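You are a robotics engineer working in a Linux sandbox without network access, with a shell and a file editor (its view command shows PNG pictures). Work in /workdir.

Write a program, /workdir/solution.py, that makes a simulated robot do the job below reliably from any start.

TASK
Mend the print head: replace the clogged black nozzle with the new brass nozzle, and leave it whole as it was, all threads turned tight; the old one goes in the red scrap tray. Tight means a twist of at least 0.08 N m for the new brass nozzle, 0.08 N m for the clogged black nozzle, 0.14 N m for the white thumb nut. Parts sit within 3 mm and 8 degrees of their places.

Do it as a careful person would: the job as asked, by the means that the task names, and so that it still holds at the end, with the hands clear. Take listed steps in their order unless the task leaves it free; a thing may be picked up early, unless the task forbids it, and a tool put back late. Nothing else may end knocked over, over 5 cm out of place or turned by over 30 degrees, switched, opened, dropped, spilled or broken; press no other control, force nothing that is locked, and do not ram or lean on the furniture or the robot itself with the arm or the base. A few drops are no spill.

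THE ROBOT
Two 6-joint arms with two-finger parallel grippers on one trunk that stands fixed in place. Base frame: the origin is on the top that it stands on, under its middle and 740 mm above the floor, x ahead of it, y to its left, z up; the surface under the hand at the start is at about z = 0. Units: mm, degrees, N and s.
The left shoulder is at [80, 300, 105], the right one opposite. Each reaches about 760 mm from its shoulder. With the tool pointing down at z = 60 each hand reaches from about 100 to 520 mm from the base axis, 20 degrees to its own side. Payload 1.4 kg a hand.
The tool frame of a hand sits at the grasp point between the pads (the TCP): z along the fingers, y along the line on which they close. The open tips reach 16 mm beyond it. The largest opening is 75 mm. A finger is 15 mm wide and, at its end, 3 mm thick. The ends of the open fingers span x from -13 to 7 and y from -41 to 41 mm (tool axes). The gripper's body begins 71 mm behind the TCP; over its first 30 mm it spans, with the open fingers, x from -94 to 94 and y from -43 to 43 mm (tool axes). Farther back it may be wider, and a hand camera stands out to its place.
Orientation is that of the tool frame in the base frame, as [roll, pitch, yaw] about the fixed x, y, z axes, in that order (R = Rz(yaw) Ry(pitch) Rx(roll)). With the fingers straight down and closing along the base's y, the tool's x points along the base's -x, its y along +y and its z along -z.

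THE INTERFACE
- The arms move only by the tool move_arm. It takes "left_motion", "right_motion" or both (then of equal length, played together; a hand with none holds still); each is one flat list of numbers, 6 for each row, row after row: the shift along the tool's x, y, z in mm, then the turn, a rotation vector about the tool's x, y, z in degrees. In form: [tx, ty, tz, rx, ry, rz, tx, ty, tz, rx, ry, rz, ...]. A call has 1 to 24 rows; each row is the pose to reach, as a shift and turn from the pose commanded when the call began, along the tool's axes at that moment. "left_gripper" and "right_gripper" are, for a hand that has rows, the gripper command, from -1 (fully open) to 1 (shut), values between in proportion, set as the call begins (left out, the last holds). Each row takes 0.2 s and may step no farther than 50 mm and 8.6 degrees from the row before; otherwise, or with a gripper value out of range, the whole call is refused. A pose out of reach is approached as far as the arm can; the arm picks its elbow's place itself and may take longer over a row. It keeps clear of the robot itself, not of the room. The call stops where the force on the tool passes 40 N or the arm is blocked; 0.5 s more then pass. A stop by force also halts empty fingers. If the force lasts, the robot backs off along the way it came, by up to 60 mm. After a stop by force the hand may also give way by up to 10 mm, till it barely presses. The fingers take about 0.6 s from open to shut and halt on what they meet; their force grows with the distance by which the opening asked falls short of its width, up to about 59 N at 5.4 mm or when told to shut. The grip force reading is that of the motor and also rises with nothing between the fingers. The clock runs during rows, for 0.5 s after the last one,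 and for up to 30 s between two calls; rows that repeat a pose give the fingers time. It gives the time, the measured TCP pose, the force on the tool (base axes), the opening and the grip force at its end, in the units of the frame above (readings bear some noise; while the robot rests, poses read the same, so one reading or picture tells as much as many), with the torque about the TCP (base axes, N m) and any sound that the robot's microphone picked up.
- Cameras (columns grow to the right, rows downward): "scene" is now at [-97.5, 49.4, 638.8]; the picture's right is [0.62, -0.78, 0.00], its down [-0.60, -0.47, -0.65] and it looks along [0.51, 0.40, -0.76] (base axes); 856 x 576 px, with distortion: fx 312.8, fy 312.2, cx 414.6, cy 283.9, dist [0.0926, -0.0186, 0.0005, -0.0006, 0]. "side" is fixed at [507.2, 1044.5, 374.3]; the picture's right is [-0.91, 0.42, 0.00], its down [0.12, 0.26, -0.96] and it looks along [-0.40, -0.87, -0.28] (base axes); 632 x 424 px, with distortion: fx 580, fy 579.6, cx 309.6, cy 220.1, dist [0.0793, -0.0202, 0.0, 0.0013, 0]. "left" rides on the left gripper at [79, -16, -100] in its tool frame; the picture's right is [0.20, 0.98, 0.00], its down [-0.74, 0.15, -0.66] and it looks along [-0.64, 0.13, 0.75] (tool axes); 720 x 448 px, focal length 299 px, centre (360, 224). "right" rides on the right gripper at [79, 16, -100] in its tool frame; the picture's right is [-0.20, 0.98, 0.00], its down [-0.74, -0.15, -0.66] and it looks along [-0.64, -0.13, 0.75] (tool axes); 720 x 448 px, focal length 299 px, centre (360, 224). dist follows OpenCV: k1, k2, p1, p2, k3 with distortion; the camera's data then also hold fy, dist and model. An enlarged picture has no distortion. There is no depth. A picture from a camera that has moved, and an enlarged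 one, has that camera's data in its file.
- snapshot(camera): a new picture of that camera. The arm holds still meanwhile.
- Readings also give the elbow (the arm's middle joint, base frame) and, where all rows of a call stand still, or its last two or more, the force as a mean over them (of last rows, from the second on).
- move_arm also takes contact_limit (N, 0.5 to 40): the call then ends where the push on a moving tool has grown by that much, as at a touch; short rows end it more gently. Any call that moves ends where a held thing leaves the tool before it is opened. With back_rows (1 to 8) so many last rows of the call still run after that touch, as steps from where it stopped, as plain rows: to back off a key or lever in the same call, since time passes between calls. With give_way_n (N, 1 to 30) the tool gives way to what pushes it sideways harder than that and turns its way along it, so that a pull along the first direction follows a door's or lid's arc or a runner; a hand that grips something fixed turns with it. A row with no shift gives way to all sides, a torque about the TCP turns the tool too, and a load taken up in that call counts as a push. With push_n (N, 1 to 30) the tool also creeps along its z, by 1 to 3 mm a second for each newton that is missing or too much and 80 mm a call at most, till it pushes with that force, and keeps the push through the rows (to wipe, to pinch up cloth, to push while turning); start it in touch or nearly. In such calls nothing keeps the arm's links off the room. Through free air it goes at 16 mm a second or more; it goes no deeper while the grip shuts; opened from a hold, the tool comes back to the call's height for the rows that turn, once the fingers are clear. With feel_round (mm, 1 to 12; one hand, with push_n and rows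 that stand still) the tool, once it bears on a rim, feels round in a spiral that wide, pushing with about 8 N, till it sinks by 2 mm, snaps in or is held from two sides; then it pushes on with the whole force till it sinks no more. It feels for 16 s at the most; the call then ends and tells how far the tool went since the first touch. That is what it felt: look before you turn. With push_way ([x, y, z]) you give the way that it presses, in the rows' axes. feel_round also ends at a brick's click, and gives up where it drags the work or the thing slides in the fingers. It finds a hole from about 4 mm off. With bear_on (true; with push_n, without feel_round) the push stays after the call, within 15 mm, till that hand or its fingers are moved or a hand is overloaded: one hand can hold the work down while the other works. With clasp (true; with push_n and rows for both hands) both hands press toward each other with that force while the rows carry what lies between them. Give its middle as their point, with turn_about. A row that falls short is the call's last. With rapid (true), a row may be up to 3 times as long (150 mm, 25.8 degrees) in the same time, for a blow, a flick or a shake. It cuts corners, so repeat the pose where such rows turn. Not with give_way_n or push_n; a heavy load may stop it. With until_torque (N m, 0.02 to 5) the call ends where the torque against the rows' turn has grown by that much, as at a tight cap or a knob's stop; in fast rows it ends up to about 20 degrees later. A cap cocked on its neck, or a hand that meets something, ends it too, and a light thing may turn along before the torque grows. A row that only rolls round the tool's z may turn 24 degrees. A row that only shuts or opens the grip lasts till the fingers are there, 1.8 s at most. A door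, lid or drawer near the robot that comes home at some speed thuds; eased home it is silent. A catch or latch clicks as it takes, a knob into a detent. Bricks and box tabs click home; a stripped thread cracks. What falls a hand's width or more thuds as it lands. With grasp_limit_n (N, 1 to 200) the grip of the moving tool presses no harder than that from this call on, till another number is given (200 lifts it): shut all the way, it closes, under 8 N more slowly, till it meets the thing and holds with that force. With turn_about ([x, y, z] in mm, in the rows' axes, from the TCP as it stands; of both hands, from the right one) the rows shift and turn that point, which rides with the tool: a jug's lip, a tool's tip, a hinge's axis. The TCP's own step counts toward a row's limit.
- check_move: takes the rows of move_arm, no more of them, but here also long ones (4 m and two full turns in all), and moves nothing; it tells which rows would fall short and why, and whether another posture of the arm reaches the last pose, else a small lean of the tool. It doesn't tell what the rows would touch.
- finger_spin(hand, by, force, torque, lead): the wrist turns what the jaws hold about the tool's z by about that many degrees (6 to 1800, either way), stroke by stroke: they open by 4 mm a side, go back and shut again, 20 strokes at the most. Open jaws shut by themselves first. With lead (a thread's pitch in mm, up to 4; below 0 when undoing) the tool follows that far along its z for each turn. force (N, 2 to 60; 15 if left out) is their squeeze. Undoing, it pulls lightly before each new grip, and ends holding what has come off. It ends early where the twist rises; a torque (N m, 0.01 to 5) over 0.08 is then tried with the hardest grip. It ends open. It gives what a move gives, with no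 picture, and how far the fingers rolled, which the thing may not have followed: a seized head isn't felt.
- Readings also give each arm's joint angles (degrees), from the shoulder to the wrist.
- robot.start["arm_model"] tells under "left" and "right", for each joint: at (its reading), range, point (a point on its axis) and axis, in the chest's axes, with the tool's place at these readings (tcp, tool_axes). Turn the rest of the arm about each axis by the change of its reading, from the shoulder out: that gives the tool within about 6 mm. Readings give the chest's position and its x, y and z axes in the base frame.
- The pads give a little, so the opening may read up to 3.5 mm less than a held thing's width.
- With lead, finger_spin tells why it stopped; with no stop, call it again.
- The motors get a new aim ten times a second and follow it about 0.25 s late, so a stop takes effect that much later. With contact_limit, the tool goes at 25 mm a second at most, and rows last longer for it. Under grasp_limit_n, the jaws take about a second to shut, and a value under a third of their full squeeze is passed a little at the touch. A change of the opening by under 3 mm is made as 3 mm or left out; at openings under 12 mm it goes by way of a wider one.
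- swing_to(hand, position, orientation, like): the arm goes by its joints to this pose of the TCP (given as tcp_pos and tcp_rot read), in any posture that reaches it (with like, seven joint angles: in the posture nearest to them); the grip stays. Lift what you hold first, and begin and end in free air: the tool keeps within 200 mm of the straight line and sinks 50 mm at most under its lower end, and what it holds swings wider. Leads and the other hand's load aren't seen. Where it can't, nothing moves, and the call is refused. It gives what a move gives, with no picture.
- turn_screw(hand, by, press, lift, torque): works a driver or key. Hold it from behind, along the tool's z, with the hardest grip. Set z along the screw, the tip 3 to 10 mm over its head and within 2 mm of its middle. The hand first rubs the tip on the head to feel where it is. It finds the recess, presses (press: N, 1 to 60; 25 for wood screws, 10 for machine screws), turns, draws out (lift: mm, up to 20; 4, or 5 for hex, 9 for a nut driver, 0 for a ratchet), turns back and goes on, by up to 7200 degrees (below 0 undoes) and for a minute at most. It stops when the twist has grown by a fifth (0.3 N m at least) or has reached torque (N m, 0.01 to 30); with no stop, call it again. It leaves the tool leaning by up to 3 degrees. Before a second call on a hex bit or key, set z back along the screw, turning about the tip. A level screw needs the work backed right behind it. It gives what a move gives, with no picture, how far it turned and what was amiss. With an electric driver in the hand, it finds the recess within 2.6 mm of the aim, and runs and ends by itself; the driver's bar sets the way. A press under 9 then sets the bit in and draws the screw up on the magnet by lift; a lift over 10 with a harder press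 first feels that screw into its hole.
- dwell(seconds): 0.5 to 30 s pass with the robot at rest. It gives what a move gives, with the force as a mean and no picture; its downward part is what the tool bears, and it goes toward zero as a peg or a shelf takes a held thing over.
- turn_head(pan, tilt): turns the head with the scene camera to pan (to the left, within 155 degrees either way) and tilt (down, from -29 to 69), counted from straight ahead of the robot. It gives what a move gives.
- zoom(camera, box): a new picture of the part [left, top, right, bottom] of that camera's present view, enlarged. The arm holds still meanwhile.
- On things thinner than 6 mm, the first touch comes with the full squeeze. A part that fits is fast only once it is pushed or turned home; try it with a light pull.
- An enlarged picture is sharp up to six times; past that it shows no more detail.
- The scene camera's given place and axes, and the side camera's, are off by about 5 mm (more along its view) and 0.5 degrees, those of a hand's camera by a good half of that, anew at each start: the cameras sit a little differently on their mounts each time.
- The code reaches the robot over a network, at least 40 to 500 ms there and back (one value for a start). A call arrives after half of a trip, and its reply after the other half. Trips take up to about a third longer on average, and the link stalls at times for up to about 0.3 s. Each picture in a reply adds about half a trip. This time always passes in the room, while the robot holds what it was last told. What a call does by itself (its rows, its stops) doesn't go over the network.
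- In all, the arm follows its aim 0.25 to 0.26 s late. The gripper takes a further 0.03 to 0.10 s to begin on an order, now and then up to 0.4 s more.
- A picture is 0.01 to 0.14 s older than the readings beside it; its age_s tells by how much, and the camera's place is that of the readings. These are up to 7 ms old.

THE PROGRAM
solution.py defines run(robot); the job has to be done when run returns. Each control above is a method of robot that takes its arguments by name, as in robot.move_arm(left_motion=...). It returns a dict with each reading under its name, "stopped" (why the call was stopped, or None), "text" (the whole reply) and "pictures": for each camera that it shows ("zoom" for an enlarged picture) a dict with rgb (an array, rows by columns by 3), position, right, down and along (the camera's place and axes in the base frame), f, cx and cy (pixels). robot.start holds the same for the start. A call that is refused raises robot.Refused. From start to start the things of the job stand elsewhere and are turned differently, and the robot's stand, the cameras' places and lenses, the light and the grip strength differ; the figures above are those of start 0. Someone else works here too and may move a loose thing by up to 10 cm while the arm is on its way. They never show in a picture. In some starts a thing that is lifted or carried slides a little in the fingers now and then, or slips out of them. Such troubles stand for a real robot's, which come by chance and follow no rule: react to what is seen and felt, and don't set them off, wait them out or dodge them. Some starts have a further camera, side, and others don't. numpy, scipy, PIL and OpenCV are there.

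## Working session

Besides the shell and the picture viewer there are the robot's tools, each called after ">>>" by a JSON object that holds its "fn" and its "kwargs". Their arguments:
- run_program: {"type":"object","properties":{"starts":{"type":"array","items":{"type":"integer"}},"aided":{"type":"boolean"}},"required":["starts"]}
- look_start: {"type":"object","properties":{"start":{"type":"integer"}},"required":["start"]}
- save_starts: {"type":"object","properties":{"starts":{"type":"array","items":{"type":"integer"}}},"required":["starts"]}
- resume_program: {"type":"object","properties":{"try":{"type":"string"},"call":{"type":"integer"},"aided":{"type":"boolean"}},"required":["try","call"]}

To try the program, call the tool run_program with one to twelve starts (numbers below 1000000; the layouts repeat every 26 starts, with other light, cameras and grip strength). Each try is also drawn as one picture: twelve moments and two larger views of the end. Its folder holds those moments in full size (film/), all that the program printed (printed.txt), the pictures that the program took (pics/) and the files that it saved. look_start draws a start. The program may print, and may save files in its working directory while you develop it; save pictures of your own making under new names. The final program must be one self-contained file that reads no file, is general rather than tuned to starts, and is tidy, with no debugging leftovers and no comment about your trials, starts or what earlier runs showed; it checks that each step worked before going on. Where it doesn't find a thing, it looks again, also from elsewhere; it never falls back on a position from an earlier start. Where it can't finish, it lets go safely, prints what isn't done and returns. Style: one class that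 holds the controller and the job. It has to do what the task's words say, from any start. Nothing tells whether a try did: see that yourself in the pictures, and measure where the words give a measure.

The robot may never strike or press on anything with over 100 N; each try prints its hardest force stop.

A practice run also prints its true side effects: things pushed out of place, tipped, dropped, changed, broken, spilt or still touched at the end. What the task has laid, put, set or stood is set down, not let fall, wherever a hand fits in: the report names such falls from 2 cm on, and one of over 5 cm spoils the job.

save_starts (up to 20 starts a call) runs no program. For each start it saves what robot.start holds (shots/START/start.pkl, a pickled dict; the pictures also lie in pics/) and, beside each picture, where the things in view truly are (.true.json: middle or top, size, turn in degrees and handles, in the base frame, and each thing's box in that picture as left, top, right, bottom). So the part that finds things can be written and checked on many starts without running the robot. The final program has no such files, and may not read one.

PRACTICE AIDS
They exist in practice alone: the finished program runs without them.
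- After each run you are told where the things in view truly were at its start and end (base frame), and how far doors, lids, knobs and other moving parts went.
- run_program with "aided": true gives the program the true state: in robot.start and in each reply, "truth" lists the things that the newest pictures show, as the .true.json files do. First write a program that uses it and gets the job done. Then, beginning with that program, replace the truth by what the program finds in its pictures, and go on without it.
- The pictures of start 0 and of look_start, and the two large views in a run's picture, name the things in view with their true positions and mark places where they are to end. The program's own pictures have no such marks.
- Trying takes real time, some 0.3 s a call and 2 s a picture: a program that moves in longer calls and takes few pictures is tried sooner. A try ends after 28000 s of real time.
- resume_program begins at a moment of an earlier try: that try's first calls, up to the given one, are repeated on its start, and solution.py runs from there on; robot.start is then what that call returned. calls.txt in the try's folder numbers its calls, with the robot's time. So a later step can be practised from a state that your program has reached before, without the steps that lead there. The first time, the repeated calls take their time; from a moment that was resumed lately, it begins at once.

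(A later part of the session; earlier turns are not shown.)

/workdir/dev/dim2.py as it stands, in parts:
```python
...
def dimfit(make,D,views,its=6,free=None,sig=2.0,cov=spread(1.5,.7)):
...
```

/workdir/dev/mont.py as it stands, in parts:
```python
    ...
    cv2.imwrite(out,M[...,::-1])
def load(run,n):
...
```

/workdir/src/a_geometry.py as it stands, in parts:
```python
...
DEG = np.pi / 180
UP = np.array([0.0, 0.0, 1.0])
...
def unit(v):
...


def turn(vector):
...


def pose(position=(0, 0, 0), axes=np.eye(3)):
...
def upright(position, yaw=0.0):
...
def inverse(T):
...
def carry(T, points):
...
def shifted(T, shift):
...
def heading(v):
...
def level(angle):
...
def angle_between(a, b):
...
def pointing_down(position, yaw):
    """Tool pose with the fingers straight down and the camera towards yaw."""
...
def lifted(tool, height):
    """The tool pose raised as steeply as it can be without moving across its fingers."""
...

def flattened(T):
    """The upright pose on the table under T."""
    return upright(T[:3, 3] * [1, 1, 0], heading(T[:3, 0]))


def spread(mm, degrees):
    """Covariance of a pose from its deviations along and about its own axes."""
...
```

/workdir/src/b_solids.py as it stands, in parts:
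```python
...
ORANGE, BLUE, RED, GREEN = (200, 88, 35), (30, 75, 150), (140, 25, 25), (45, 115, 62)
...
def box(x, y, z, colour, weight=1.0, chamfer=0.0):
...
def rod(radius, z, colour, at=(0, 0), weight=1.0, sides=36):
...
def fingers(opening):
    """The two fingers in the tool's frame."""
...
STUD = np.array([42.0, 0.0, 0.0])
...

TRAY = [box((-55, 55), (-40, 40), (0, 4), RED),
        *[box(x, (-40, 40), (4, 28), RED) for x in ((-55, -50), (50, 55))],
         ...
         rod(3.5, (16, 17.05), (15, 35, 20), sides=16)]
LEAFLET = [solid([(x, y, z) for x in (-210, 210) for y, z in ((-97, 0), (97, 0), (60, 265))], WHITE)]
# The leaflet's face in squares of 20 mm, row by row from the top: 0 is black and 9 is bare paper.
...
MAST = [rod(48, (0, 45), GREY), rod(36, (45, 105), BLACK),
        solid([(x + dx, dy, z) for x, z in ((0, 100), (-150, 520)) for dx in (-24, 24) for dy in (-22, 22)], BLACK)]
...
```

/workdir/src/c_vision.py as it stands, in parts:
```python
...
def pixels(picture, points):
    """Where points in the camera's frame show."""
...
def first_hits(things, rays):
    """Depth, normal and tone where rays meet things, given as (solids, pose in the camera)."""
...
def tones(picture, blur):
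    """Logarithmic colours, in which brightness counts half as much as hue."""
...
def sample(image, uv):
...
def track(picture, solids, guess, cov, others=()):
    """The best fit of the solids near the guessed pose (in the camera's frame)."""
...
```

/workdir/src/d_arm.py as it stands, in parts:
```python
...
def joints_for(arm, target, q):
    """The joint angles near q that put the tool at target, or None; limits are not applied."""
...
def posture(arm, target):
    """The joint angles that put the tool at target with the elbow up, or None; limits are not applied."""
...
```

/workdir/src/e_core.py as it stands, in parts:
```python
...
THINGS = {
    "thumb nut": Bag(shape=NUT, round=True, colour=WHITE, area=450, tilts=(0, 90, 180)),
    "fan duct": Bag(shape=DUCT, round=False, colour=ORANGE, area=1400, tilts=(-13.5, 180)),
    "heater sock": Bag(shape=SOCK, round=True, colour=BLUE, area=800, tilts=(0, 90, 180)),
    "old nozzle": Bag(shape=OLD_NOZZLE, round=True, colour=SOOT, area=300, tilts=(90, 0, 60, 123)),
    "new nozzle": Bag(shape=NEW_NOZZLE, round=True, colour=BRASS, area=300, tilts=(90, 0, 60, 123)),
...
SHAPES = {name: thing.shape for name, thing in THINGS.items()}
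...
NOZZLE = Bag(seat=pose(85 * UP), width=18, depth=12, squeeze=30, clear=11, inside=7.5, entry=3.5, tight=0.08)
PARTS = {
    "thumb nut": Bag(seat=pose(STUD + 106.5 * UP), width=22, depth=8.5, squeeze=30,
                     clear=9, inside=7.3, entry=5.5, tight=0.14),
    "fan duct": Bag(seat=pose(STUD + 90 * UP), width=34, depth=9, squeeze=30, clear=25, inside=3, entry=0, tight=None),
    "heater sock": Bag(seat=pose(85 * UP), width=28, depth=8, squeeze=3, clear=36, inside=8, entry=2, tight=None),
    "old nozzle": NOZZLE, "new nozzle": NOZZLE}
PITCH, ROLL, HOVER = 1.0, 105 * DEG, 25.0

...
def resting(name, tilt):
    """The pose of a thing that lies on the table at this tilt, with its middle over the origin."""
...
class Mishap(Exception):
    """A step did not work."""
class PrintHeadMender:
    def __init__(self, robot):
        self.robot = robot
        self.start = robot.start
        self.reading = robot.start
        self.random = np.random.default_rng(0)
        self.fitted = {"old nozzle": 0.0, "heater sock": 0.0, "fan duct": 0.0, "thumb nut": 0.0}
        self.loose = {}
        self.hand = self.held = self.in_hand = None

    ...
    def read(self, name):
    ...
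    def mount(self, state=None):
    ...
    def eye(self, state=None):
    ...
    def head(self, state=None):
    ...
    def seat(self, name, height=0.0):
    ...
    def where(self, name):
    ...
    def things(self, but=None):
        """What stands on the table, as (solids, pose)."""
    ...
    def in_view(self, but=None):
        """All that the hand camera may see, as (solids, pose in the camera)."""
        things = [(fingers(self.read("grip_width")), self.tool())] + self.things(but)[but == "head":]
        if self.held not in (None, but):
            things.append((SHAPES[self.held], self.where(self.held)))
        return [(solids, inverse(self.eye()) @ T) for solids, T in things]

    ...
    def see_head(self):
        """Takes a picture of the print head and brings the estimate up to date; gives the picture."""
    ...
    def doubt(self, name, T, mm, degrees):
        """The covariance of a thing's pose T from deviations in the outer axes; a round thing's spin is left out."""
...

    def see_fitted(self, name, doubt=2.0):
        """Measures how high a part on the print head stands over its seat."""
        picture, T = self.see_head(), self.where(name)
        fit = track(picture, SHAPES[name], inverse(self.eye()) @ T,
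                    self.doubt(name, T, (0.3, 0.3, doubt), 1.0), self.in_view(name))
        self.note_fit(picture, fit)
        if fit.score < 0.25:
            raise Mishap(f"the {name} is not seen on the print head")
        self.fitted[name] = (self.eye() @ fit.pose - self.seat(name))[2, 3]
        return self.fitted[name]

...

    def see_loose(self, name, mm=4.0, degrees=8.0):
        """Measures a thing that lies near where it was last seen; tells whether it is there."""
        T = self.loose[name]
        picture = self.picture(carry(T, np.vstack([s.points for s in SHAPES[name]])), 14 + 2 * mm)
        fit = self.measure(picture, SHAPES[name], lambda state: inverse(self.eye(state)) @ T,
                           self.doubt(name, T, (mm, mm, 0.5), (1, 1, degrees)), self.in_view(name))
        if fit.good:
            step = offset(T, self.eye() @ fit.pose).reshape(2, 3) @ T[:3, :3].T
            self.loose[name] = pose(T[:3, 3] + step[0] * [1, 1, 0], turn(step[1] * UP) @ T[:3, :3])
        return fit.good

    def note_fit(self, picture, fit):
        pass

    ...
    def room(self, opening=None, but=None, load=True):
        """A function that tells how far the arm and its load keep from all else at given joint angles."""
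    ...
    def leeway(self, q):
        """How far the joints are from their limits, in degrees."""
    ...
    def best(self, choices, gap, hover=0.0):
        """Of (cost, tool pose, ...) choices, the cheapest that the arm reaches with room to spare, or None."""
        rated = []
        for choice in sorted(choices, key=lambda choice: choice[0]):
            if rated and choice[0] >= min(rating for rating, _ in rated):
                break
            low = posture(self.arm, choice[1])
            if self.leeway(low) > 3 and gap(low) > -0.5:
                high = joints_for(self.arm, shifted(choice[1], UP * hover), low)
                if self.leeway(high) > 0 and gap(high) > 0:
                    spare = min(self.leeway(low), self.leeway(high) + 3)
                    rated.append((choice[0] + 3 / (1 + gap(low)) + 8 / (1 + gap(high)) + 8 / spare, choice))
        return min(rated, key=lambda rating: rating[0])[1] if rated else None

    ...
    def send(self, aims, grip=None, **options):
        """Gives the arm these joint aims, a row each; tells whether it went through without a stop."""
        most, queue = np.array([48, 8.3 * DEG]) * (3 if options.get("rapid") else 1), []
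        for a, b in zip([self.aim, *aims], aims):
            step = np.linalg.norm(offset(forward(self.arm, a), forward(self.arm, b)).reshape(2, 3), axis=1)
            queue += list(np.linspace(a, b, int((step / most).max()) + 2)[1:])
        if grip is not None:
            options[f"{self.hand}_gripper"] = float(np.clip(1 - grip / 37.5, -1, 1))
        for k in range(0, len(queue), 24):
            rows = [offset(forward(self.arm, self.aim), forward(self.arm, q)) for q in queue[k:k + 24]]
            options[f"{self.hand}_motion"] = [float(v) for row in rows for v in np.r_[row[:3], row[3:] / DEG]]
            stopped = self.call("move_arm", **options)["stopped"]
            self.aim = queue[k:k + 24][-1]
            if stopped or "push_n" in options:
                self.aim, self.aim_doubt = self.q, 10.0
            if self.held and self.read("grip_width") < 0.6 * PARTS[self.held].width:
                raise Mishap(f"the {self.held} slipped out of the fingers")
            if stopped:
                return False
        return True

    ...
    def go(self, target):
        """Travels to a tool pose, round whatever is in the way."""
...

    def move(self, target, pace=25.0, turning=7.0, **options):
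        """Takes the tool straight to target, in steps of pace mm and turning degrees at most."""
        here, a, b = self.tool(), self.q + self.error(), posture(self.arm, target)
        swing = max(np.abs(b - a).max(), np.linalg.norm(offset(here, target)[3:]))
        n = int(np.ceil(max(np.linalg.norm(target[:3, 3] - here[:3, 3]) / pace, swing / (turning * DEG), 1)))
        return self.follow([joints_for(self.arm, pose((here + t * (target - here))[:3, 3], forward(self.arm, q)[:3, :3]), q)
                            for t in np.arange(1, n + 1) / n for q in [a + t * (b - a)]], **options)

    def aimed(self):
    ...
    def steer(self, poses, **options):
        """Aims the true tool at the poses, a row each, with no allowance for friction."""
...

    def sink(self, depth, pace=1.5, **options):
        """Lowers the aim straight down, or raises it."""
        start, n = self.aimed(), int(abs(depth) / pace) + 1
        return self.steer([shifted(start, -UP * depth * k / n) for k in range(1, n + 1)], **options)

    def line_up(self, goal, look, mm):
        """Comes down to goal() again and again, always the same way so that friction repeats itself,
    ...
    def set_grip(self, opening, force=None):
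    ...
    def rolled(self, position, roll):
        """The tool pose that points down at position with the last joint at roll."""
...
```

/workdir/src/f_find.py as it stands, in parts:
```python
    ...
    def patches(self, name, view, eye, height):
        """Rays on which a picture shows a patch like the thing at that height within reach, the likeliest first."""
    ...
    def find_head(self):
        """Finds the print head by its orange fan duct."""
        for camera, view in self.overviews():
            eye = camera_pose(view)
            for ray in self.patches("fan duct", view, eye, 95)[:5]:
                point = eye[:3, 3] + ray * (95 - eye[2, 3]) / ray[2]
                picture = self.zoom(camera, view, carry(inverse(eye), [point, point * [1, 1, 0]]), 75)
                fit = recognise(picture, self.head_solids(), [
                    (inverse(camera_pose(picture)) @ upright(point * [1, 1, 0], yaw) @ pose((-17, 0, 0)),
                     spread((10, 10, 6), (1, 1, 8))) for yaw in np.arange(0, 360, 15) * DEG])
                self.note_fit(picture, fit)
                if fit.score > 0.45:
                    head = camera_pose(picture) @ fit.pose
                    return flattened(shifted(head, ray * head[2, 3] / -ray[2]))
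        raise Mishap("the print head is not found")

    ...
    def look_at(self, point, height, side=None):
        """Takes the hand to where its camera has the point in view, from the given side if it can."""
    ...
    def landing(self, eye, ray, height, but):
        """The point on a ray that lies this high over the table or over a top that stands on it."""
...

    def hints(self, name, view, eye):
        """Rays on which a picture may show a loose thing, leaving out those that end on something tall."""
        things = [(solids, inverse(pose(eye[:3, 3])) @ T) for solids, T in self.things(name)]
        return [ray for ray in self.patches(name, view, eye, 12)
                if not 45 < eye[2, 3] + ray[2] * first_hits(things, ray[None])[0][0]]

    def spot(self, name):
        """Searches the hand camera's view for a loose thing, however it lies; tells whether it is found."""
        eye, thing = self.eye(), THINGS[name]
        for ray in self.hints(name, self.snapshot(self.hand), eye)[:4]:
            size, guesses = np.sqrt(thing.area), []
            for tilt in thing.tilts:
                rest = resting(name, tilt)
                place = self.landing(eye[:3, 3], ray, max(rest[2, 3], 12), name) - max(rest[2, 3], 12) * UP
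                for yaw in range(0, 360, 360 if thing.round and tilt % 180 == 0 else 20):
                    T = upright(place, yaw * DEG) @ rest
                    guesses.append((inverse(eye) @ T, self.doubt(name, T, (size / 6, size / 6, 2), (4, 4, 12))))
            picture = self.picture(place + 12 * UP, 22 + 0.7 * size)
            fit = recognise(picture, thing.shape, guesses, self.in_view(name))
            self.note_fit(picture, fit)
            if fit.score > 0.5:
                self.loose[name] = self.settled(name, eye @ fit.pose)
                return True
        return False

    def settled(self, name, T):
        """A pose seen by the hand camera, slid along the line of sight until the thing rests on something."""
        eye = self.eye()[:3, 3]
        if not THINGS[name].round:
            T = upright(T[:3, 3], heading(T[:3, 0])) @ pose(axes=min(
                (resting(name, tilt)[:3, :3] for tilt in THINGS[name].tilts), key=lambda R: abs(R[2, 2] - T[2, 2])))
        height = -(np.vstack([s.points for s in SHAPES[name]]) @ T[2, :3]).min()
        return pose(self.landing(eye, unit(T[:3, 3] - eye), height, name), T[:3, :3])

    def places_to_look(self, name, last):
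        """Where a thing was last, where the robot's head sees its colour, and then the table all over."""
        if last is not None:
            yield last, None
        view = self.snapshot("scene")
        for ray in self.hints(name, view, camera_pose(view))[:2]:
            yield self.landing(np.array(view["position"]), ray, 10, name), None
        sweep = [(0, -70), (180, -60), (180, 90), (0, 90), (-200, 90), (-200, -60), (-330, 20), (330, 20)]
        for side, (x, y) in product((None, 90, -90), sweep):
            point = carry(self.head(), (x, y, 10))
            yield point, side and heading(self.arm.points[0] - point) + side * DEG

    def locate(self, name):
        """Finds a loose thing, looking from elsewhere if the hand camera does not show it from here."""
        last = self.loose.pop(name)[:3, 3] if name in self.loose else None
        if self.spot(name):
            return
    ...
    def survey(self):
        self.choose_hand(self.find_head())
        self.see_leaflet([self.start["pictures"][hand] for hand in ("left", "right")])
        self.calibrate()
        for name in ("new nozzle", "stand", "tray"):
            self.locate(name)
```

View /workdir/v/a.png

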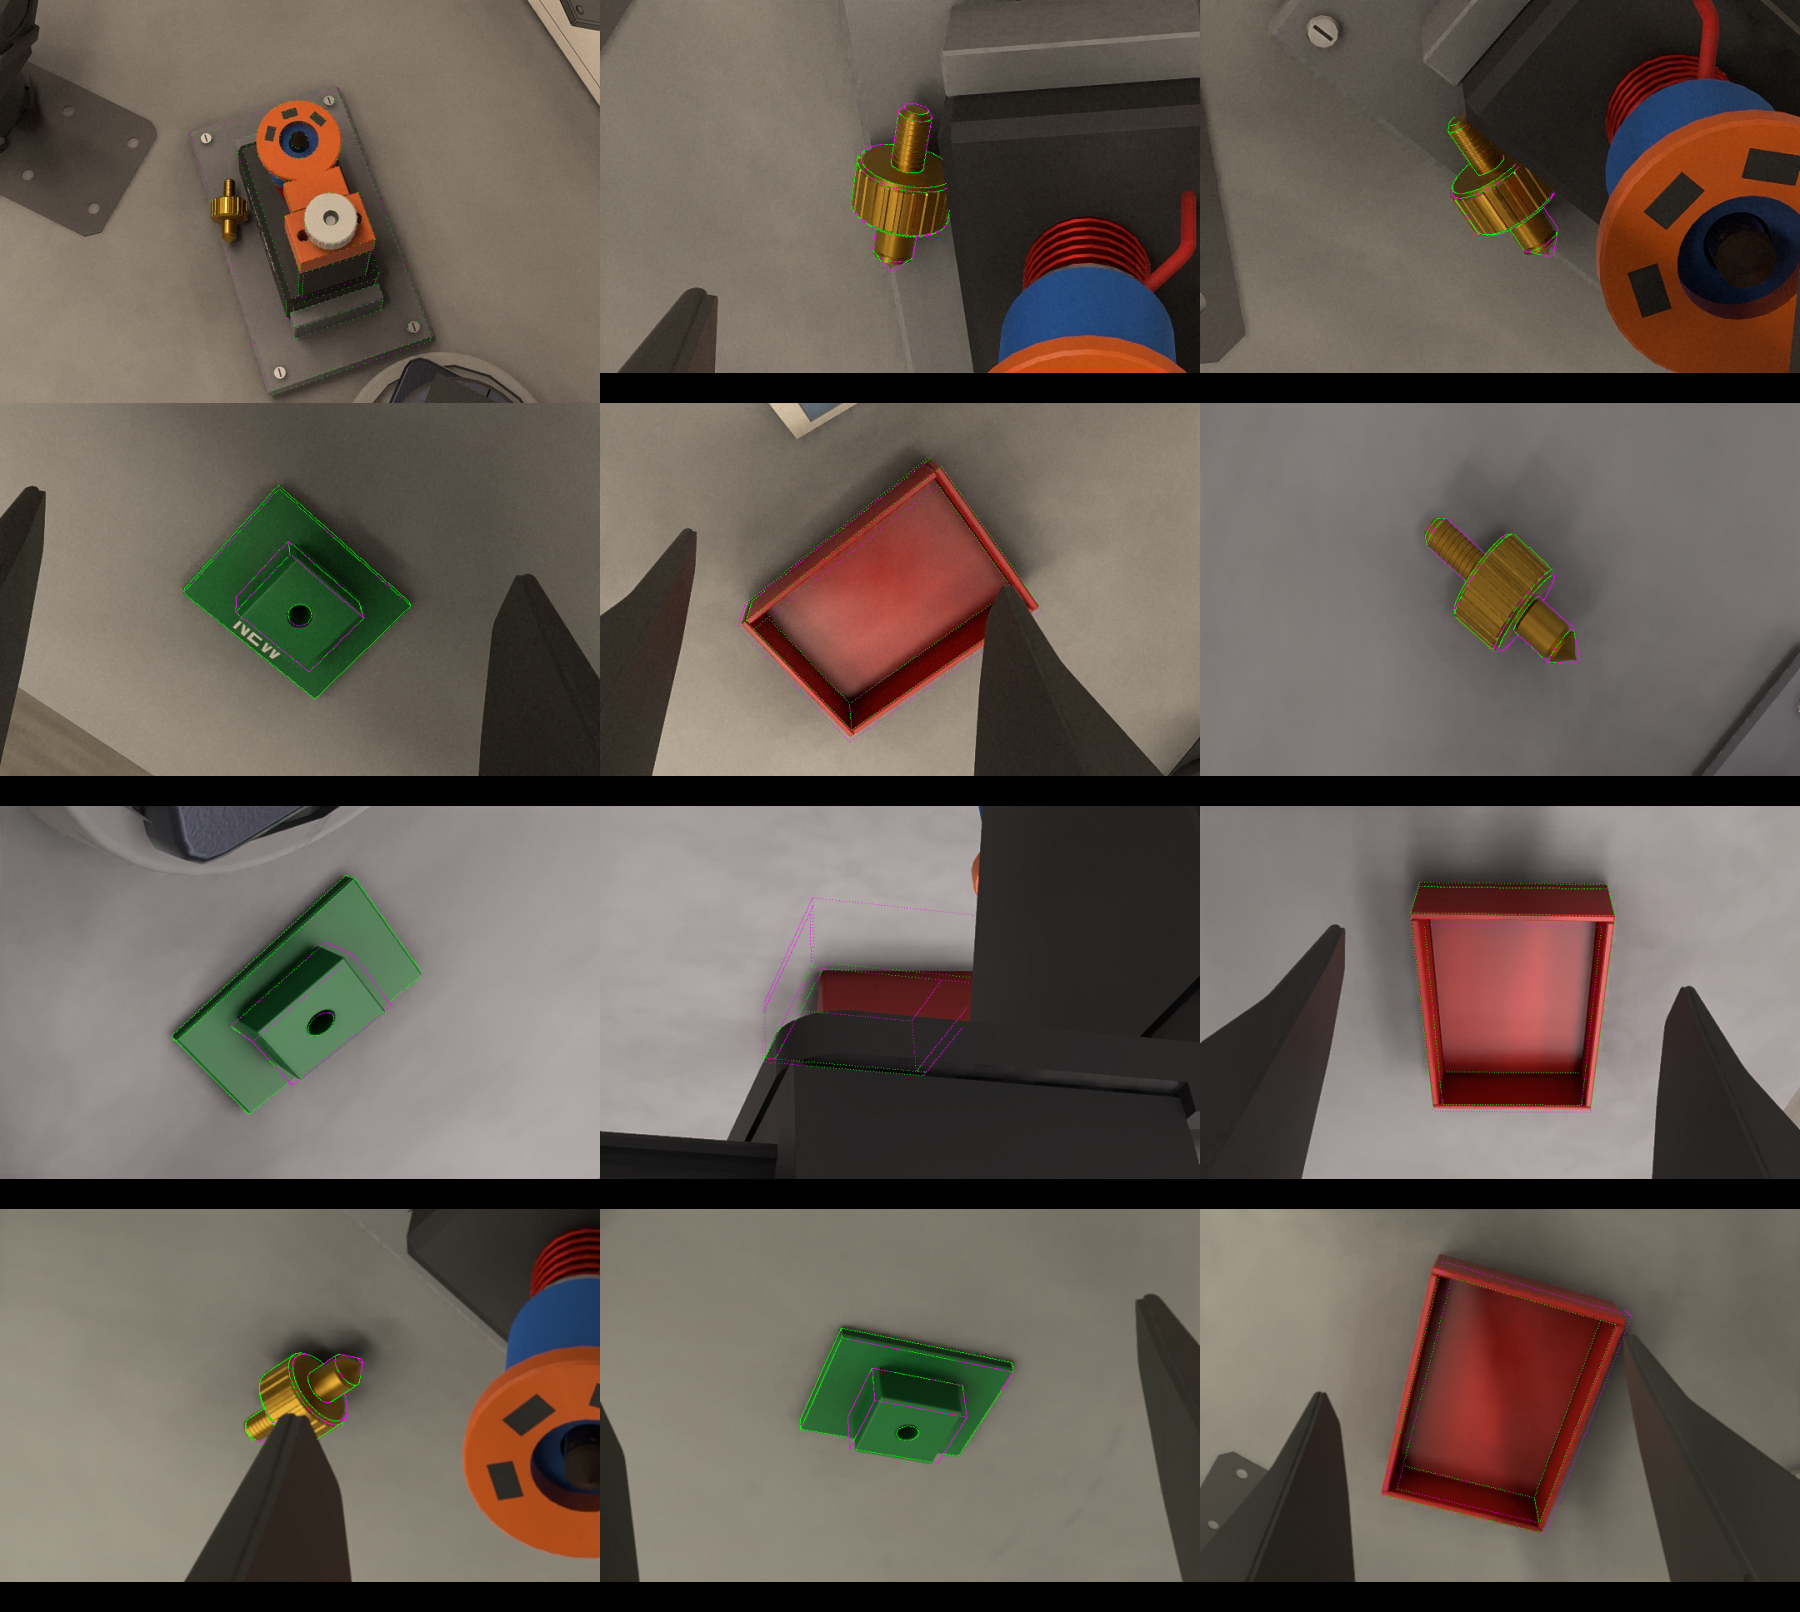

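```bash
cd /workdir/dev; cat > t12.py <<'EOF'
from dim2 import *
def make(D,key):
    d=Bag(**D)
    if key=='stand': return [box((-d.a,d.a),(-d.b,d.b),(0,d.h),GREEN),box((-d.c,d.c),(-d.e,d.e),(d.h,d.H),GREEN),rod(d.r,(16,d.H+.05),(15,35,20),sides=16)]
    return [box((-d.ti,d.ti),(-d.tj,d.tj),(0,d.tf),RED),box((-d.tx,-d.ti),(-d.ty,d.ty),(0,d.th),RED),box((d.ti,d.tx),(-d.ty,d.ty),(0,d.th),RED),box((-d.ti,d.ti),(-d.ty,-d.tj),(0,d.th),RED),box((-d.ti,d.ti),(d.tj,d.ty),(0,d.th),RED)]
D=dict(a=28,b=22,h=4,c=13,e=11,H=17,r=3.5,tx=55,ty=40,ti=51,tj=36,tf=4,th=28)
V=[]
for r,n,k in [('27:7',8,'stand'),('27:0',7,'stand'),('27:2',6,'stand'),('27:7',9,'tray'),('27:0',9,'tray'),('27:2',7,'tray')]:
    p=load(r,n);V.append([p,p['fits'][0].pose,[(fingers(p['width']),inverse(p['mount']))],k])
D,F=dimfit(make,D,V,8,free=[k for k in D if k not in('a','tx')],cov=spread(5,2))
EOF
python3 t12.py
```

```text
b=21.99(0.06) h=2.48(0.10) c=12.87(0.04) e=12.83(0.06) H=15.98(0.11) r=3.53(0.06) ty=39.70(0.09) ti=52.04(0.10) tj=36.77(0.10) tf=2.68(0.33) th=27.21(0.33)
scores [0.77 0.84 0.77 0.8  0.73 0.63]
```

```bash
cd /workdir; python3 - <<'EOF'
p='src/b_solids.py';s=open(p).read()
a=s.index('TRAY = [');b=s.index('LEAFLET = [')
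s=s[:a]+'''TRAY = [box((-52, 52), (-37, 37), (0, 3.5), RED),
        *[box(x, (-40, 40), (0, 28), RED) for x in ((-55, -52), (52, 55))],
        *[box((-52, 52), y, (0, 28), RED) for y in ((-40, -37), (37, 40))]]
STAND = [box((-28, 28), (-22, 22), (0, 3), GREEN), box((-13, 13), (-13, 13), (3, 16.5), GREEN),
         rod(3.5, (15, 16.55), (15, 35, 20), sides=16)]
'''+s[b:]
open(p,'w').write(s)

p='src/a_geometry.py';s=open(p).read()
s=s.replace('''def flattened(T):''','''def grip_pose(point, closing, down, tilt, overlap):
    """The tool pose that closes on point, with its camera side tilted down and its tips overlap past the point."""
    lowest = max(x * np.sin(tilt) + z * np.cos(tilt) for x, z in ((6.4, 13), (-5.8, 14.3)))
    axes = np.c_[np.cross(closing, down), closing, down] @ turn([0, -tilt, 0])
    return pose(point - axes @ [0.3, 0, (lowest - overlap) / np.cos(tilt)], axes)


def flattened(T):''')
open(p,'w').write(s)

p='src/f_find.py';s=open(p).read()
a=s.index('    def hints(');b=s.index('    def spot(')
s=s[:a]+'''    def hints(self, name, view, eye):
        """Rays on which a picture may show a loose thing, leaving out those that end on the leaflet."""
        leaflet = [(LEAFLET, shifted(T, -eye[:3, 3])) for other, T in self.loose.items() if other == "leaflet"]
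        return [ray for ray in self.patches(name, view, eye, 12)
                if eye[2, 3] + ray[2] * first_hits(leaflet, ray[None])[0][0] < 30]

'''+s[b:]
s=s.replace("if fit.score > 0.5:","if fit.score > 0.42:")
a=s.index('        eye = self.eye()[:3, 3]\n        if not THINGS');b=s.index('    def places_to_look(')
s=s[:a]+'''        eye = self.eye()[:3, 3]
        for up in (resting(name, tilt)[2, :3] for tilt in THINGS[name].tilts):
            if angle_between(up, T[2, :3]) < 6 * DEG:
                T = T @ pose(axes=turn(np.cross(up, T[2, :3])))
        height = -(np.vstack([s.points for s in SHAPES[name]]) @ T[2, :3]).min()
        return pose(self.landing(eye, unit(T[:3, 3] - eye), height, name), T[:3, :3])

    def is_bare(self, point, radius):
        """Whether the hand camera sees plain table round the point."""
        across = np.arange(-radius, radius + 1, 2.0)
        grid = np.dstack(np.meshgrid(across, across, 0))
        picture = self.picture(point + grid[::len(across) - 1, ::len(across) - 1].reshape(-1, 3), 5)
        X = carry(inverse(self.eye()), point + grid)
        free = np.isinf(first_hits(self.in_view(), unit(X).reshape(-1, 3))[0]).reshape(X.shape[:2])
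        free = (cv2.erode(free.astype(np.uint8), np.ones((7, 7))) > 0) & (np.linalg.norm(grid, axis=2) < radius)
        change = np.linalg.norm(np.concatenate(np.gradient(sample(tones(picture, 2), pixels(picture, X)), axis=(0, 1)), 2), axis=2)
        self.note_bare(picture, change[free])
        return (change[free] > 0.12).sum() < 12

    def note_bare(self, picture, change):
        pass

'''+s[b:]
open(p,'w').write(s)

p='src/e_core.py';s=open(p).read()
a=s.index('    def see_fitted(');b=s.index('    def see_loose(')
s=s[:a]+'''    def see_fitted(self, name, doubt=2.0, least=0.25):
        """Measures how high a part on the print head stands over its seat; tells whether it is there."""
        picture, T = self.see_head(), self.where(name)
        fit = track(picture, SHAPES[name], inverse(self.eye()) @ T,
                    self.doubt(name, T, (0.3, 0.3, doubt), 1.0), self.in_view(name))
        self.note_fit(picture, fit)
        if fit.score >= least:
            self.fitted[name] = (self.eye() @ fit.pose - self.seat(name))[2, 3]
        return fit.score >= least

    def see_held(self, picture=None):
        """Measures how the part lies in the fingers, where it may have slid."""
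        name = self.held
        picture = picture or self.picture(self.where(name)[:3, 3], 45 if name == "fan duct" else 28)

        def fit_near(T, mm, degrees):
            return track(picture, SHAPES[name], inverse(self.mount()) @ T,
                         self.doubt(name, T, (mm, 0.4, mm), (1.5, degrees, 1.5)), self.in_view(name))

        fit, slid = fit_near(self.gripped, 2, 4), fit_near(self.in_hand, 4, 12)
        if slid.score > max(fit.score + 0.08, 0.35):
            fit, self.gripped = slid, self.mount() @ slid.pose
        self.note_fit(picture, fit)
        if fit.score < 0.2:
            raise Mishap(f"the {name} is not seen in the fingers")
        self.in_hand = self.mount() @ fit.pose

'''+s[b:]
s=s.replace('''    def note_fit(self, picture, fit):''','''    def see(self, name):
        if not (self.see_fitted(name) if name in self.fitted else self.see_loose(name)):
            raise Mishap(f"the {name} is no longer where it was")

    def note_fit(self, picture, fit):''')
s=s.replace("high = joints_for(self.arm, shifted(choice[1], UP * hover), low)","high = joints_for(self.arm, lifted(choice[1], hover), low)")
s=s.replace('''            if self.held and self.read("grip_width") < 0.6 * PARTS[self.held].width:
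                raise Mishap(f"the {self.held} slipped out of the fingers")
''','''            if self.held and ("left the tool" in str(stopped) or self.read("grip_width") < 0.58 * self.held_width):
                name, self.loose[self.held], self.held = self.held, self.where(self.held), None
                raise Mishap(f"the {name} slipped out of the fingers")
''').replace('''name, self.loose[self.held], self.held = self.held, self.where(self.held), None
''','''name = self.held
                self.loose[name], self.held = self.where(name), None
''')
s=s.replace('''    def sink(self, depth, pace=1.5, **options):
        """Lowers the aim straight down, or raises it."""
        start, n = self.aimed(), int(abs(depth) / pace) + 1
        return self.steer([shifted(start, -UP * depth * k / n) for k in range(1, n + 1)], **options)

    def line_up(self, goal, look, mm):''','''    def sink(self, depth, pace=1.5, up=UP, **options):
        """Lowers the aim in a straight line, or raises it."""
        start, n = self.aimed(), int(abs(depth) / pace) + 1
        return self.steer([shifted(start, -up * depth * k / n) for k in range(1, n + 1)], **options)

    def rise(self):
        """Lifts the hand well clear of what is under it."""
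        height = self.tool()[2, 3]
        if height < 135:
            self.sink(-max(min(HOVER, 145 - height), TRAVEL - height), 5)
        self.touching = False

    def line_up(self, goal, look, mm):''')
s=s.replace("PITCH, ROLL, HOVER = 1.0, 105 * DEG, 25.0","PITCH, ROLL, HOVER, TRAVEL = 1.0, 105 * DEG, 25.0, 62.0")
s=s.replace("        self.loose = {}\n","        self.loose, self.littered = {}, []\n")
s=s.replace('''    def move(self, target, pace''','''    def go_over(self, target, height):
        """Travels to a pose at least this high over target and, where there is room, too high to meet anything loose."""
        high = lifted(target, max(height, TRAVEL - target[2, 3]))
        self.go(high if self.best([(0, high)], self.room()) else lifted(target, height))

    def move(self, target, pace''')
open(p,'w').write(s)
EOF
cat > src/g_job.py <<'EOF'

    # ------------------------------------------------------------ taking and setting down

    def grips(self, name):
        """Ways to take a part as it now lies, as (cost, tool pose in the part's frame, width)."""
        part, down = PARTS[name], -self.where(name)[2, :3]
        if abs(down[2]) > 0.8:
            return [(12 * abs(tilt), grip_pose(0, level(yaw), UP * np.sign(down[2]), tilt, 14.3 - part.depth), part.width)
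                    for yaw in np.arange(90, 450, 10 if THINGS[name].round else 180) * DEG
                    for tilt in np.array([0, 12, -12, 24, -24, 40]) * DEG]
        down, grips = unit(down * [1, 1, 0]), []
        for side, tilt, lean in product((1, -1), np.arange(-30, 46, 5) * DEG, np.array([0, 15, -15, 30, -30]) * DEG):
            cost, leant = 2 * abs(tilt) + 8 * abs(lean), turn(UP * lean) @ down
            grips.append((cost, grip_pose(0, side * np.cross(UP, leant), leant, tilt, 6.3 - 9 * abs(lean)), part.width))
            if part is NOZZLE:
                grips.append((cost, grip_pose(13 * UP, side * np.cross(UP, leant), leant, tilt, 5.5 - 5 * abs(lean)), 7.8))
                grips.append((cost, grip_pose(-13 * UP, side * np.cross(UP, leant), leant, tilt, 5.5 - 5 * abs(lean)), 6))
                if not lean:
                    grips.append((cost, grip_pose(UP / 2, side * UP, down, tilt, 5.5), 33))
        return grips

    def choose_grip(self, name, grips):
        """The best of the grips that there is room for, as (tool pose in the part's frame, width, opening), or None."""
        for width, slack in product(dict.fromkeys(grip[2] for grip in grips), (14, 8)):
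            choice = self.best([(cost, self.where(name) @ grip, grip) for cost, grip, w in grips if w == width],
                               self.room(width + slack, but=name), HOVER)
            if choice:
                return choice[2], width, width + slack
        return None

    def reach_round(self, name, grip, opening):
        """Brings the open fingers round a part."""
        def goal():
            return self.where(name) @ grip

        self.set_grip(opening)
        self.go_over(goal(), HOVER)
        self.see(name)
        self.line_up(lambda: lifted(goal(), HOVER), lambda: self.see(name), 1.2)
        up = (lifted(goal(), 1) - goal())[:3, 3]
        for _ in range(3):
            self.sink((self.tool() - goal())[:3, 3] @ up, 2.5, up, contact_limit=12)
            self.see(name)
            miss = (self.tool() - goal())[:3, 3]
            if abs(miss @ up) < 1.2:
                break
        if np.abs(miss).max() > 3:
            raise Mishap(f"the fingers do not get round the {name}")

    def shut_on(self, name, width, force):
        self.set_grip(0, force)
        self.touching = True
        if not -4.5 < self.read("grip_width") - width < 1.2:
            raise Mishap(f"the fingers did not shut on the {name}")

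    def note_held(self, name):
        """From now on the part goes with the hand; the fingers have drawn it to their middle."""
        T = inverse(self.tool()) @ self.where(name)
        if abs(T[1, 2]) > 0.7:
            y, z = np.array([1.0, 0, 0]), np.array([0, np.sign(T[1, 2]), 0])
        else:
            y, z = np.array([0, np.copysign(1, T[1, 1]), 0]), unit(T[:3, 2] * [1, 0, 1])
        self.fitted.pop(name, None)
        self.loose.pop(name, None)
        self.held, self.held_width = name, self.read("grip_width")
        self.in_hand = self.gripped = pose(T[:3, 3] * [1, 0, 1], np.c_[np.cross(y, z), y, z])

    def release(self, slack=12):
        self.held = None
        self.set_grip(max(self.read("grip_width"), self.held_width) + slack)
        self.touching = False

    def grasp(self, name, grips, force):
        choice = self.choose_grip(name, grips)
        if choice is None:
            raise Mishap(f"there is no room to grip the {name}")
        self.reach_round(name, choice[0], choice[2])
        self.shut_on(name, choice[1], force)

    def pick_up(self, name, grips):
        self.grasp(name, grips, PARTS[name].squeeze)
        self.note_held(name)
        self.rise()
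        self.see_held()

    def spots(self, need):
        """Free places on the table round the print head, as (cost, point), the best first."""
        grid = np.array([(x, y, 0.0) for x in range(-300, 301, 20) for y in range(-120, 161, 20)])
        points = carry(self.head(), grid) * [1, 1, 0]
        reach = np.linalg.norm((points - self.arm.points[0])[:, :2], axis=1)
        free = (reach > 120 + need / 2) & (reach < 430)
        for solids, T in self.things() + [(MAST, np.eye(4))]:
            local = carry(inverse(T), points + 5 * UP)
            for s in solids:
                free &= (local @ s.fence[:, :3].T + s.fence[:, 3]).max(1) > need
        for point in self.littered:
            free &= np.linalg.norm(points - point, axis=1) > need
        cost = np.linalg.norm(grid - STUD / 2, axis=1) / 100 + np.abs(reach - 270) / 100
        return sorted(zip(cost[free], points[free]), key=lambda spot: spot[0])

    def set_down(self, places, check):
        """Sets the held part down in the best of the places, given as (cost, its pose), if check agrees from above."""
        name, choices = self.held, []
        for (cost, T), spin in product(places, range(0, 360, 15 if THINGS[name].round else 360)):
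            tool = shifted(T, UP) @ upright((0, 0, 0), spin * DEG) @ inverse(self.in_hand)
            if tool[2, 2] < -0.6 and abs(tool[2, 1]) < 0.1 and (spin == 0 or abs(T[2, 2]) < 0.9):
                choices.append((cost + 3 * (1 + tool[2, 2]), tool, T))
        choice = self.best(choices, self.room(self.held_width + 12), HOVER)
        if choice is None:
            raise Mishap(f"there is no room to set the {name} down")
        self.go_over(choice[1], HOVER)
        check(choice[2])
        self.see_held()
        self.move(shifted(choice[1], UP * 12), 10)
        self.touching = True
        for _ in range(3):
            self.sink(self.lowest() - self.floor(choice[2]) + 4, contact_limit=6)
            if self.lowest() - self.floor(choice[2]) < 3:
                break
        else:
            raise Mishap(f"the {name} does not come down on the place meant for it")
        self.loose[name] = pose(self.where(name)[:3, 3] * [1, 1, 0] + choice[2][2, 3] * UP, choice[2][:3, :3])
        self.release()
        self.rise()

    def lowest(self, T=None):
        """The height of the held part's lowest point."""
        return carry(self.where(self.held) if T is None else T, np.vstack([s.points for s in SHAPES[self.held]]))[:, 2].min()

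    def floor(self, T):
        return self.lowest(T)

    def park(self, places=None):
        """Sets the held part down on a bare piece of the table."""
        name, radius = self.held, 50 if self.held == "fan duct" else 30

        def check(place):
            point = carry(place, np.vstack([s.points for s in SHAPES[name]])).mean(0) * [1, 1, 0]
            if not self.is_bare(point, radius):
                self.littered.append(point)
                raise Mishap(f"something lies where the {name} is to be set down")

        self.set_down(places or [(cost + 4 * k, upright(spot, yaw * DEG) @ resting(name, tilt))
                                 for cost, spot in self.spots(radius + 20)[:12] for yaw in range(0, 360, 20)
                                 for k, tilt in enumerate(THINGS[name].tilts[:2])], check)
        if not self.see_loose(name, 6):
            self.locate(name)

    def scrap(self):
        """Sets the held nozzle down in the tray."""
        def check(place):
            if not self.see_loose("tray", 8) or np.linalg.norm((self.loose["tray"] - place)[:2, 3]) > 12:
                self.locate("tray")
                raise Mishap("the tray has been moved")

        name = self.held
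        self.set_down([(0, self.loose["tray"] @ upright(4 * UP, yaw * DEG) @ resting(name, tilt))
                       for yaw in range(0, 360, 15) for tilt in (0, 60, 90)], check)
        self.locate(name)

    def in_tray(self, name):
        return name in self.loose and (np.abs(inverse(self.loose["tray"]) @ self.loose[name])[:3, 3] < (52, 37, 25)).all()

    # ------------------------------------------------------------ threads

    def over_seat(self, name, roll, rise=0.0):
        """The tool pose that grips a part on the print head from above, with the last joint at roll."""
        return self.rolled(self.where(name)[:3, 3] + UP * (PARTS[name].depth + rise), roll)

    def roll_range(self, name):
        """The widest range through which the open hand can roll round a part on the print head."""
        gap, rolls = self.room(PARTS[name].width + 13, but=name), np.linspace(-ROLL, ROLL, 22)
        free = [self.leeway(q) > 0.5 and gap(q) > -1
                for roll in rolls for q in [posture(self.arm, self.over_seat(name, roll))]]
        runs = [[roll for roll, _ in run] for ok, run in groupby(zip(rolls, free), lambda pair: pair[1]) if ok]
        run = max(runs, key=len, default=[])
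        if len(run) < 4:
            raise Mishap(f"there is no room to turn the {name}")
        return run[0], run[-1]

    def start_turning(self, name, roll):
        self.reach_round(name, inverse(self.where(name)) @ self.over_seat(name, roll), PARTS[name].width + 13)

    def stroke(self, name, first, last, force):
        """Grips a part on its thread at one roll of the hand and turns it to the other; gives the twist at the end."""
        self.set_grip(PARTS[name].width + 13)
        self.touching = False
        self.move(self.over_seat(name, first), turning=16, rapid=True)
        self.see(name)
        self.move(self.over_seat(name, first))
        self.shut_on(name, PARTS[name].width, force)
        rise = PITCH * (last - first) / (2 * np.pi)
        self.move(self.over_seat(name, last, rise), turning=12, rapid=True)
        self.fitted[name] = float(np.clip(self.fitted[name] + rise, 0, PARTS[name].inside))
        return self.read("torque")[2]

    def comes_away(self, name):
        """Pulls lightly at the gripped part, and further if it gives; tells whether it came."""
        start = self.tool()[2, 3]
        for pulls, least in ((1, 1.5), (2, 5.0)):
            self.sink(-4.5, 2)
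            if self.tool()[2, 3] - start < least:
                self.sink(4.5 * pulls, 4)
                return False
        self.fitted[name] += self.tool()[2, 3] - start
        return True

    def unscrew(self, name):
        low, high = self.roll_range(name)
        self.start_turning(name, low)
        for turns in np.arange(0, 12, (high - low) / (2 * np.pi)):
            self.stroke(name, low, high, 45 if turns < 5 or self.fitted[name] > 1.5 else 60)
            if (self.fitted[name] > 2.5 or turns > 4) and self.comes_away(name):
                return
        raise Mishap(f"the {name} does not come off its thread")

    def tighten(self, name):
        """Turns a part down until the fingers slide round it with more than the twist that it needs."""
        part, (low, high) = PARTS[name], self.roll_range(name)
        self.start_turning(name, high)
        self.move(self.over_seat(name, low), turning=12, rapid=True)
        free, squeeze, proofs, weak = [self.read("torque")[2]], part.squeeze, 0, 0
        for _ in range(int(14 * 2 * np.pi / (high - low))):
            twist = self.stroke(name, min(low + 40 * DEG, high) if proofs else high, low, squeeze)
            if self.fitted[name] > 1.2:
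                free.append(twist)
            elif twist - np.median(free) > 1.2 * part.tight:
                proofs += 1
            else:
                proofs, weak = 0, weak + (high - low) / (2 * np.pi)
                squeeze = part.squeeze + (0 if weak < 3 else 12)
            if proofs == 2:
                self.held_width = part.width
                self.release(13)
                return self.rise()
        raise Mishap(f"the {name} does not come tight")

    # ------------------------------------------------------------ taking off and putting on

    def take_off(self, name):
        part = PARTS[name]
        if part.tight:
            self.unscrew(name)
        else:
            self.grasp(name, self.grips(name), 30)
        self.note_held(name)
        for _ in range(3):
            short = part.clear + 8 - (self.where(name) - self.seat(name))[2, 3]
            if short < 4:
                break
            self.sink(-short, 2.5)
        else:
            raise Mishap(f"the {name} does not come off")
        self.set_grip(0, part.squeeze)
        self.touching = False
        self.see_held()

    def fitting(self, name, in_hand):
        """The pose at its seat in which a part so held is best put on the print head, or None."""
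        part = PARTS[name]
        height = 4 if part.tight else 1
        spins = [upright((0, 0, 0), yaw * DEG) for yaw in range(0, 360, 10 if THINGS[name].round else 360)]
        choice = self.best([(0, self.seat(name, height) @ spin @ inverse(in_hand), spin) for spin in spins],
                           self.room(part.width + 8, but=name, load=False), part.clear + 8 - height)
        return choice and choice[2:]

    def fitting_grips(self, name):
        """The grips with which a part can be put on the print head; a lying one is taken at a slant from its top."""
        grips = [grip for grip in self.grips(name) if grip[2] == PARTS[name].width and grip[1][2, 2] < -0.55]
        if abs(self.where(name)[2, 2]) <= 0.8:
            grips = [(cost / 2 + 8 * abs(grip[2, 2] + 0.65), grip, width) for cost, grip, width in grips if grip[2, 0] > 0]
        fits = {}
        for _, grip, _ in grips:
            key = tuple(grip[2, :3].round(2)) if THINGS[name].round else grip.tobytes()
            if key not in fits:
                fits[key] = self.fitting(name, inverse(grip))
        return [grip for grip in grips if fits[tuple(grip[1][2, :3].round(2)) if THINGS[name].round else grip[1].tobytes()]]

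    def lay_out(self, name):
        """Lays the held part down where it can be taken so as to be put on."""
        places = []
        for (cost, spot), yaw in product(self.spots(50)[:12], np.radians(np.arange(-50, 51, 25))):
            T = upright(spot, heading(self.arm.points[0] - spot) + yaw) @ resting(name, 90)
            grip = grip_pose(0, np.array([0, 1.0, 0]), np.array([1.0, 0, 0]), 40 * DEG, 6.3)
            if self.best([(0, T @ grip)], self.room(PARTS[name].width + 14, load=False), HOVER):
                places.append((cost + abs(yaw), T))
        self.park(places)

    def fetch(self, name):
        """Takes up a part so that it can be put on; one that lies awkwardly is first laid out better."""
        for _ in range(4):
            if self.held and self.fitting(name, self.in_hand) and self.in_hand[2, 2] < -0.5:
                return
            if self.held:
                self.lay_out(name) if PARTS[name] is NOZZLE else self.park()
            grips = self.fitting_grips(name)
            self.pick_up(name, grips if self.choose_grip(name, grips) else self.grips(name))
        raise Mishap(f"the {name} cannot be taken so that it can be put on")

    def put_on(self, name):
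        part, spin = PARTS[name], self.fitting(name, self.in_hand)[0]

        def over(height):
            return self.seat(name, height) @ spin @ inverse(self.in_hand)

        def look():
            self.see_held(self.see_head())
            return (self.where(name) - self.seat(name))[2, 3]

        self.go(over(part.clear + 12))
        look()
        for _ in range(5):
            self.line_up(lambda: over(part.clear + 3), look, 0.6)
            self.touching = True
            before, height = np.inf, part.clear + 3
            while part.inside <= height < before - 1.5:
                self.sink(height - part.entry + 2.5, contact_limit=13)
                before, height = height, look()
            if height < part.inside:
                self.fitted[name] = height
                self.release(10)
                self.rise()
                return self.see(name)
            self.sink(height - part.clear - 5, 3)
            self.touching = False
        raise Mishap(f"the {name} does not go on")

    def press_home(self, name):
        """Presses the sock down with the fingertips until it snaps home or bears a firm push."""
        self.set_grip(14)
        roll = np.clip(self.q[5], *self.roll_range(name))
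        self.go(self.over_seat(name, roll, 14.3 + 10))
        self.see(name)
        self.line_up(lambda: self.over_seat(name, roll, 14.3 + 3), lambda: self.see(name), 1)
        self.touching, idle = True, self.read("force")[2]
        for depth in (6, *[2.5] * 10):
            if not self.sink(depth) or "snap" in self.reading["text"] or self.read("force")[2] - idle > 33:
                break
        self.sink((self.aimed() - self.tool())[2, 3], 4)
        self.rise()

    # ------------------------------------------------------------ the job

    def remove(self, name):
        if name in self.fitted:
            self.take_off(name)
        if name != "old nozzle":
            return self.held and self.park()
        if not self.in_tray(name):
            if not self.held:
                self.pick_up(name, self.grips(name))
            self.scrap()
        if not self.in_tray(name):
            raise Mishap(f"the {name} is not in the tray")

    def install(self, name):
        part = PARTS[name]
        if self.fitted.get(name, np.inf) > part.inside:
            self.fetch(name)
            self.put_on(name)
        if part.tight:
            self.tighten(name)
        elif name == "heater sock":
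            self.press_home(name)
        self.see(name)
        if abs(self.fitted[name]) > 2:
            raise Mishap(f"the {name} does not sit in its place")

    def recover(self, name):
        """Brings the hand back into free air after a mishap and finds out where the part has got to."""
        if not self.held and self.touching:
            self.held_width = PARTS[name].width
            self.release()
        self.rise()
        if self.held:
            return
        last = self.where(name)
        if np.linalg.norm((last - self.seat(name))[:2, 3]) < 30 and last[2, 3] > 60:
            self.set_grip(60)
            self.look_at(self.seat(name)[:3, 3], 150)
            self.loose.pop(name, None)
            self.fitted[name] = np.clip(self.fitted.get(name, 3), 0, PARTS[name].inside)
            if self.see_fitted(name, 4, 0.4):
                return
            del self.fitted[name]
        self.fitted.pop(name, None)
        self.loose[name] = last
        self.set_grip(75)
        self.locate(name)

    def attempt(self, step, name):
        """Does a step, putting things right and trying again after a mishap."""
        for tries in range(1, 9):
            try:
                if tries > 1:
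                    self.recover(name)
                return step(name)
            except (Mishap, self.robot.Refused) as mishap:
                print(f"Try {tries}: {mishap}.")
        raise Mishap(f"the {name} is not dealt with")

    def withdraw(self):
        """Takes the hand well away from everything."""
        self.rise()
        gap = self.room()
        choice = self.best([(cost, pointing_down(spot + 150 * UP, heading(self.arm.points[0] - spot)))
                            for cost, spot in self.spots(60)], lambda q: gap(q) - 60)
        if choice:
            self.go(choice[1])

    def mend(self):
        self.survey()
        for name in ("thumb nut", "fan duct", "heater sock", "old nozzle"):
            self.attempt(self.remove, name)
        for name in ("new nozzle", "heater sock", "fan duct", "thumb nut"):
            self.attempt(self.install, name)
        self.withdraw()
EOF
cat dev/t9.py | head -40
```

```text
from lib import *
st=pickle.load(open('/workdir/shots/1/start.pkl','rb'))
for hand in('left','right'):
    arm=arm_model(st,hand);print(arm.limits/DEG,arm.zero/DEG);print(np.c_[arm.points,arm.ways]);print(arm.tool)
    for yaw in (0,60,120,180,240,300):
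        q=posture(arm,pointing_down([300,450 if hand=='left' else -450,115],yaw*DEG));print(yaw,q/DEG)
```

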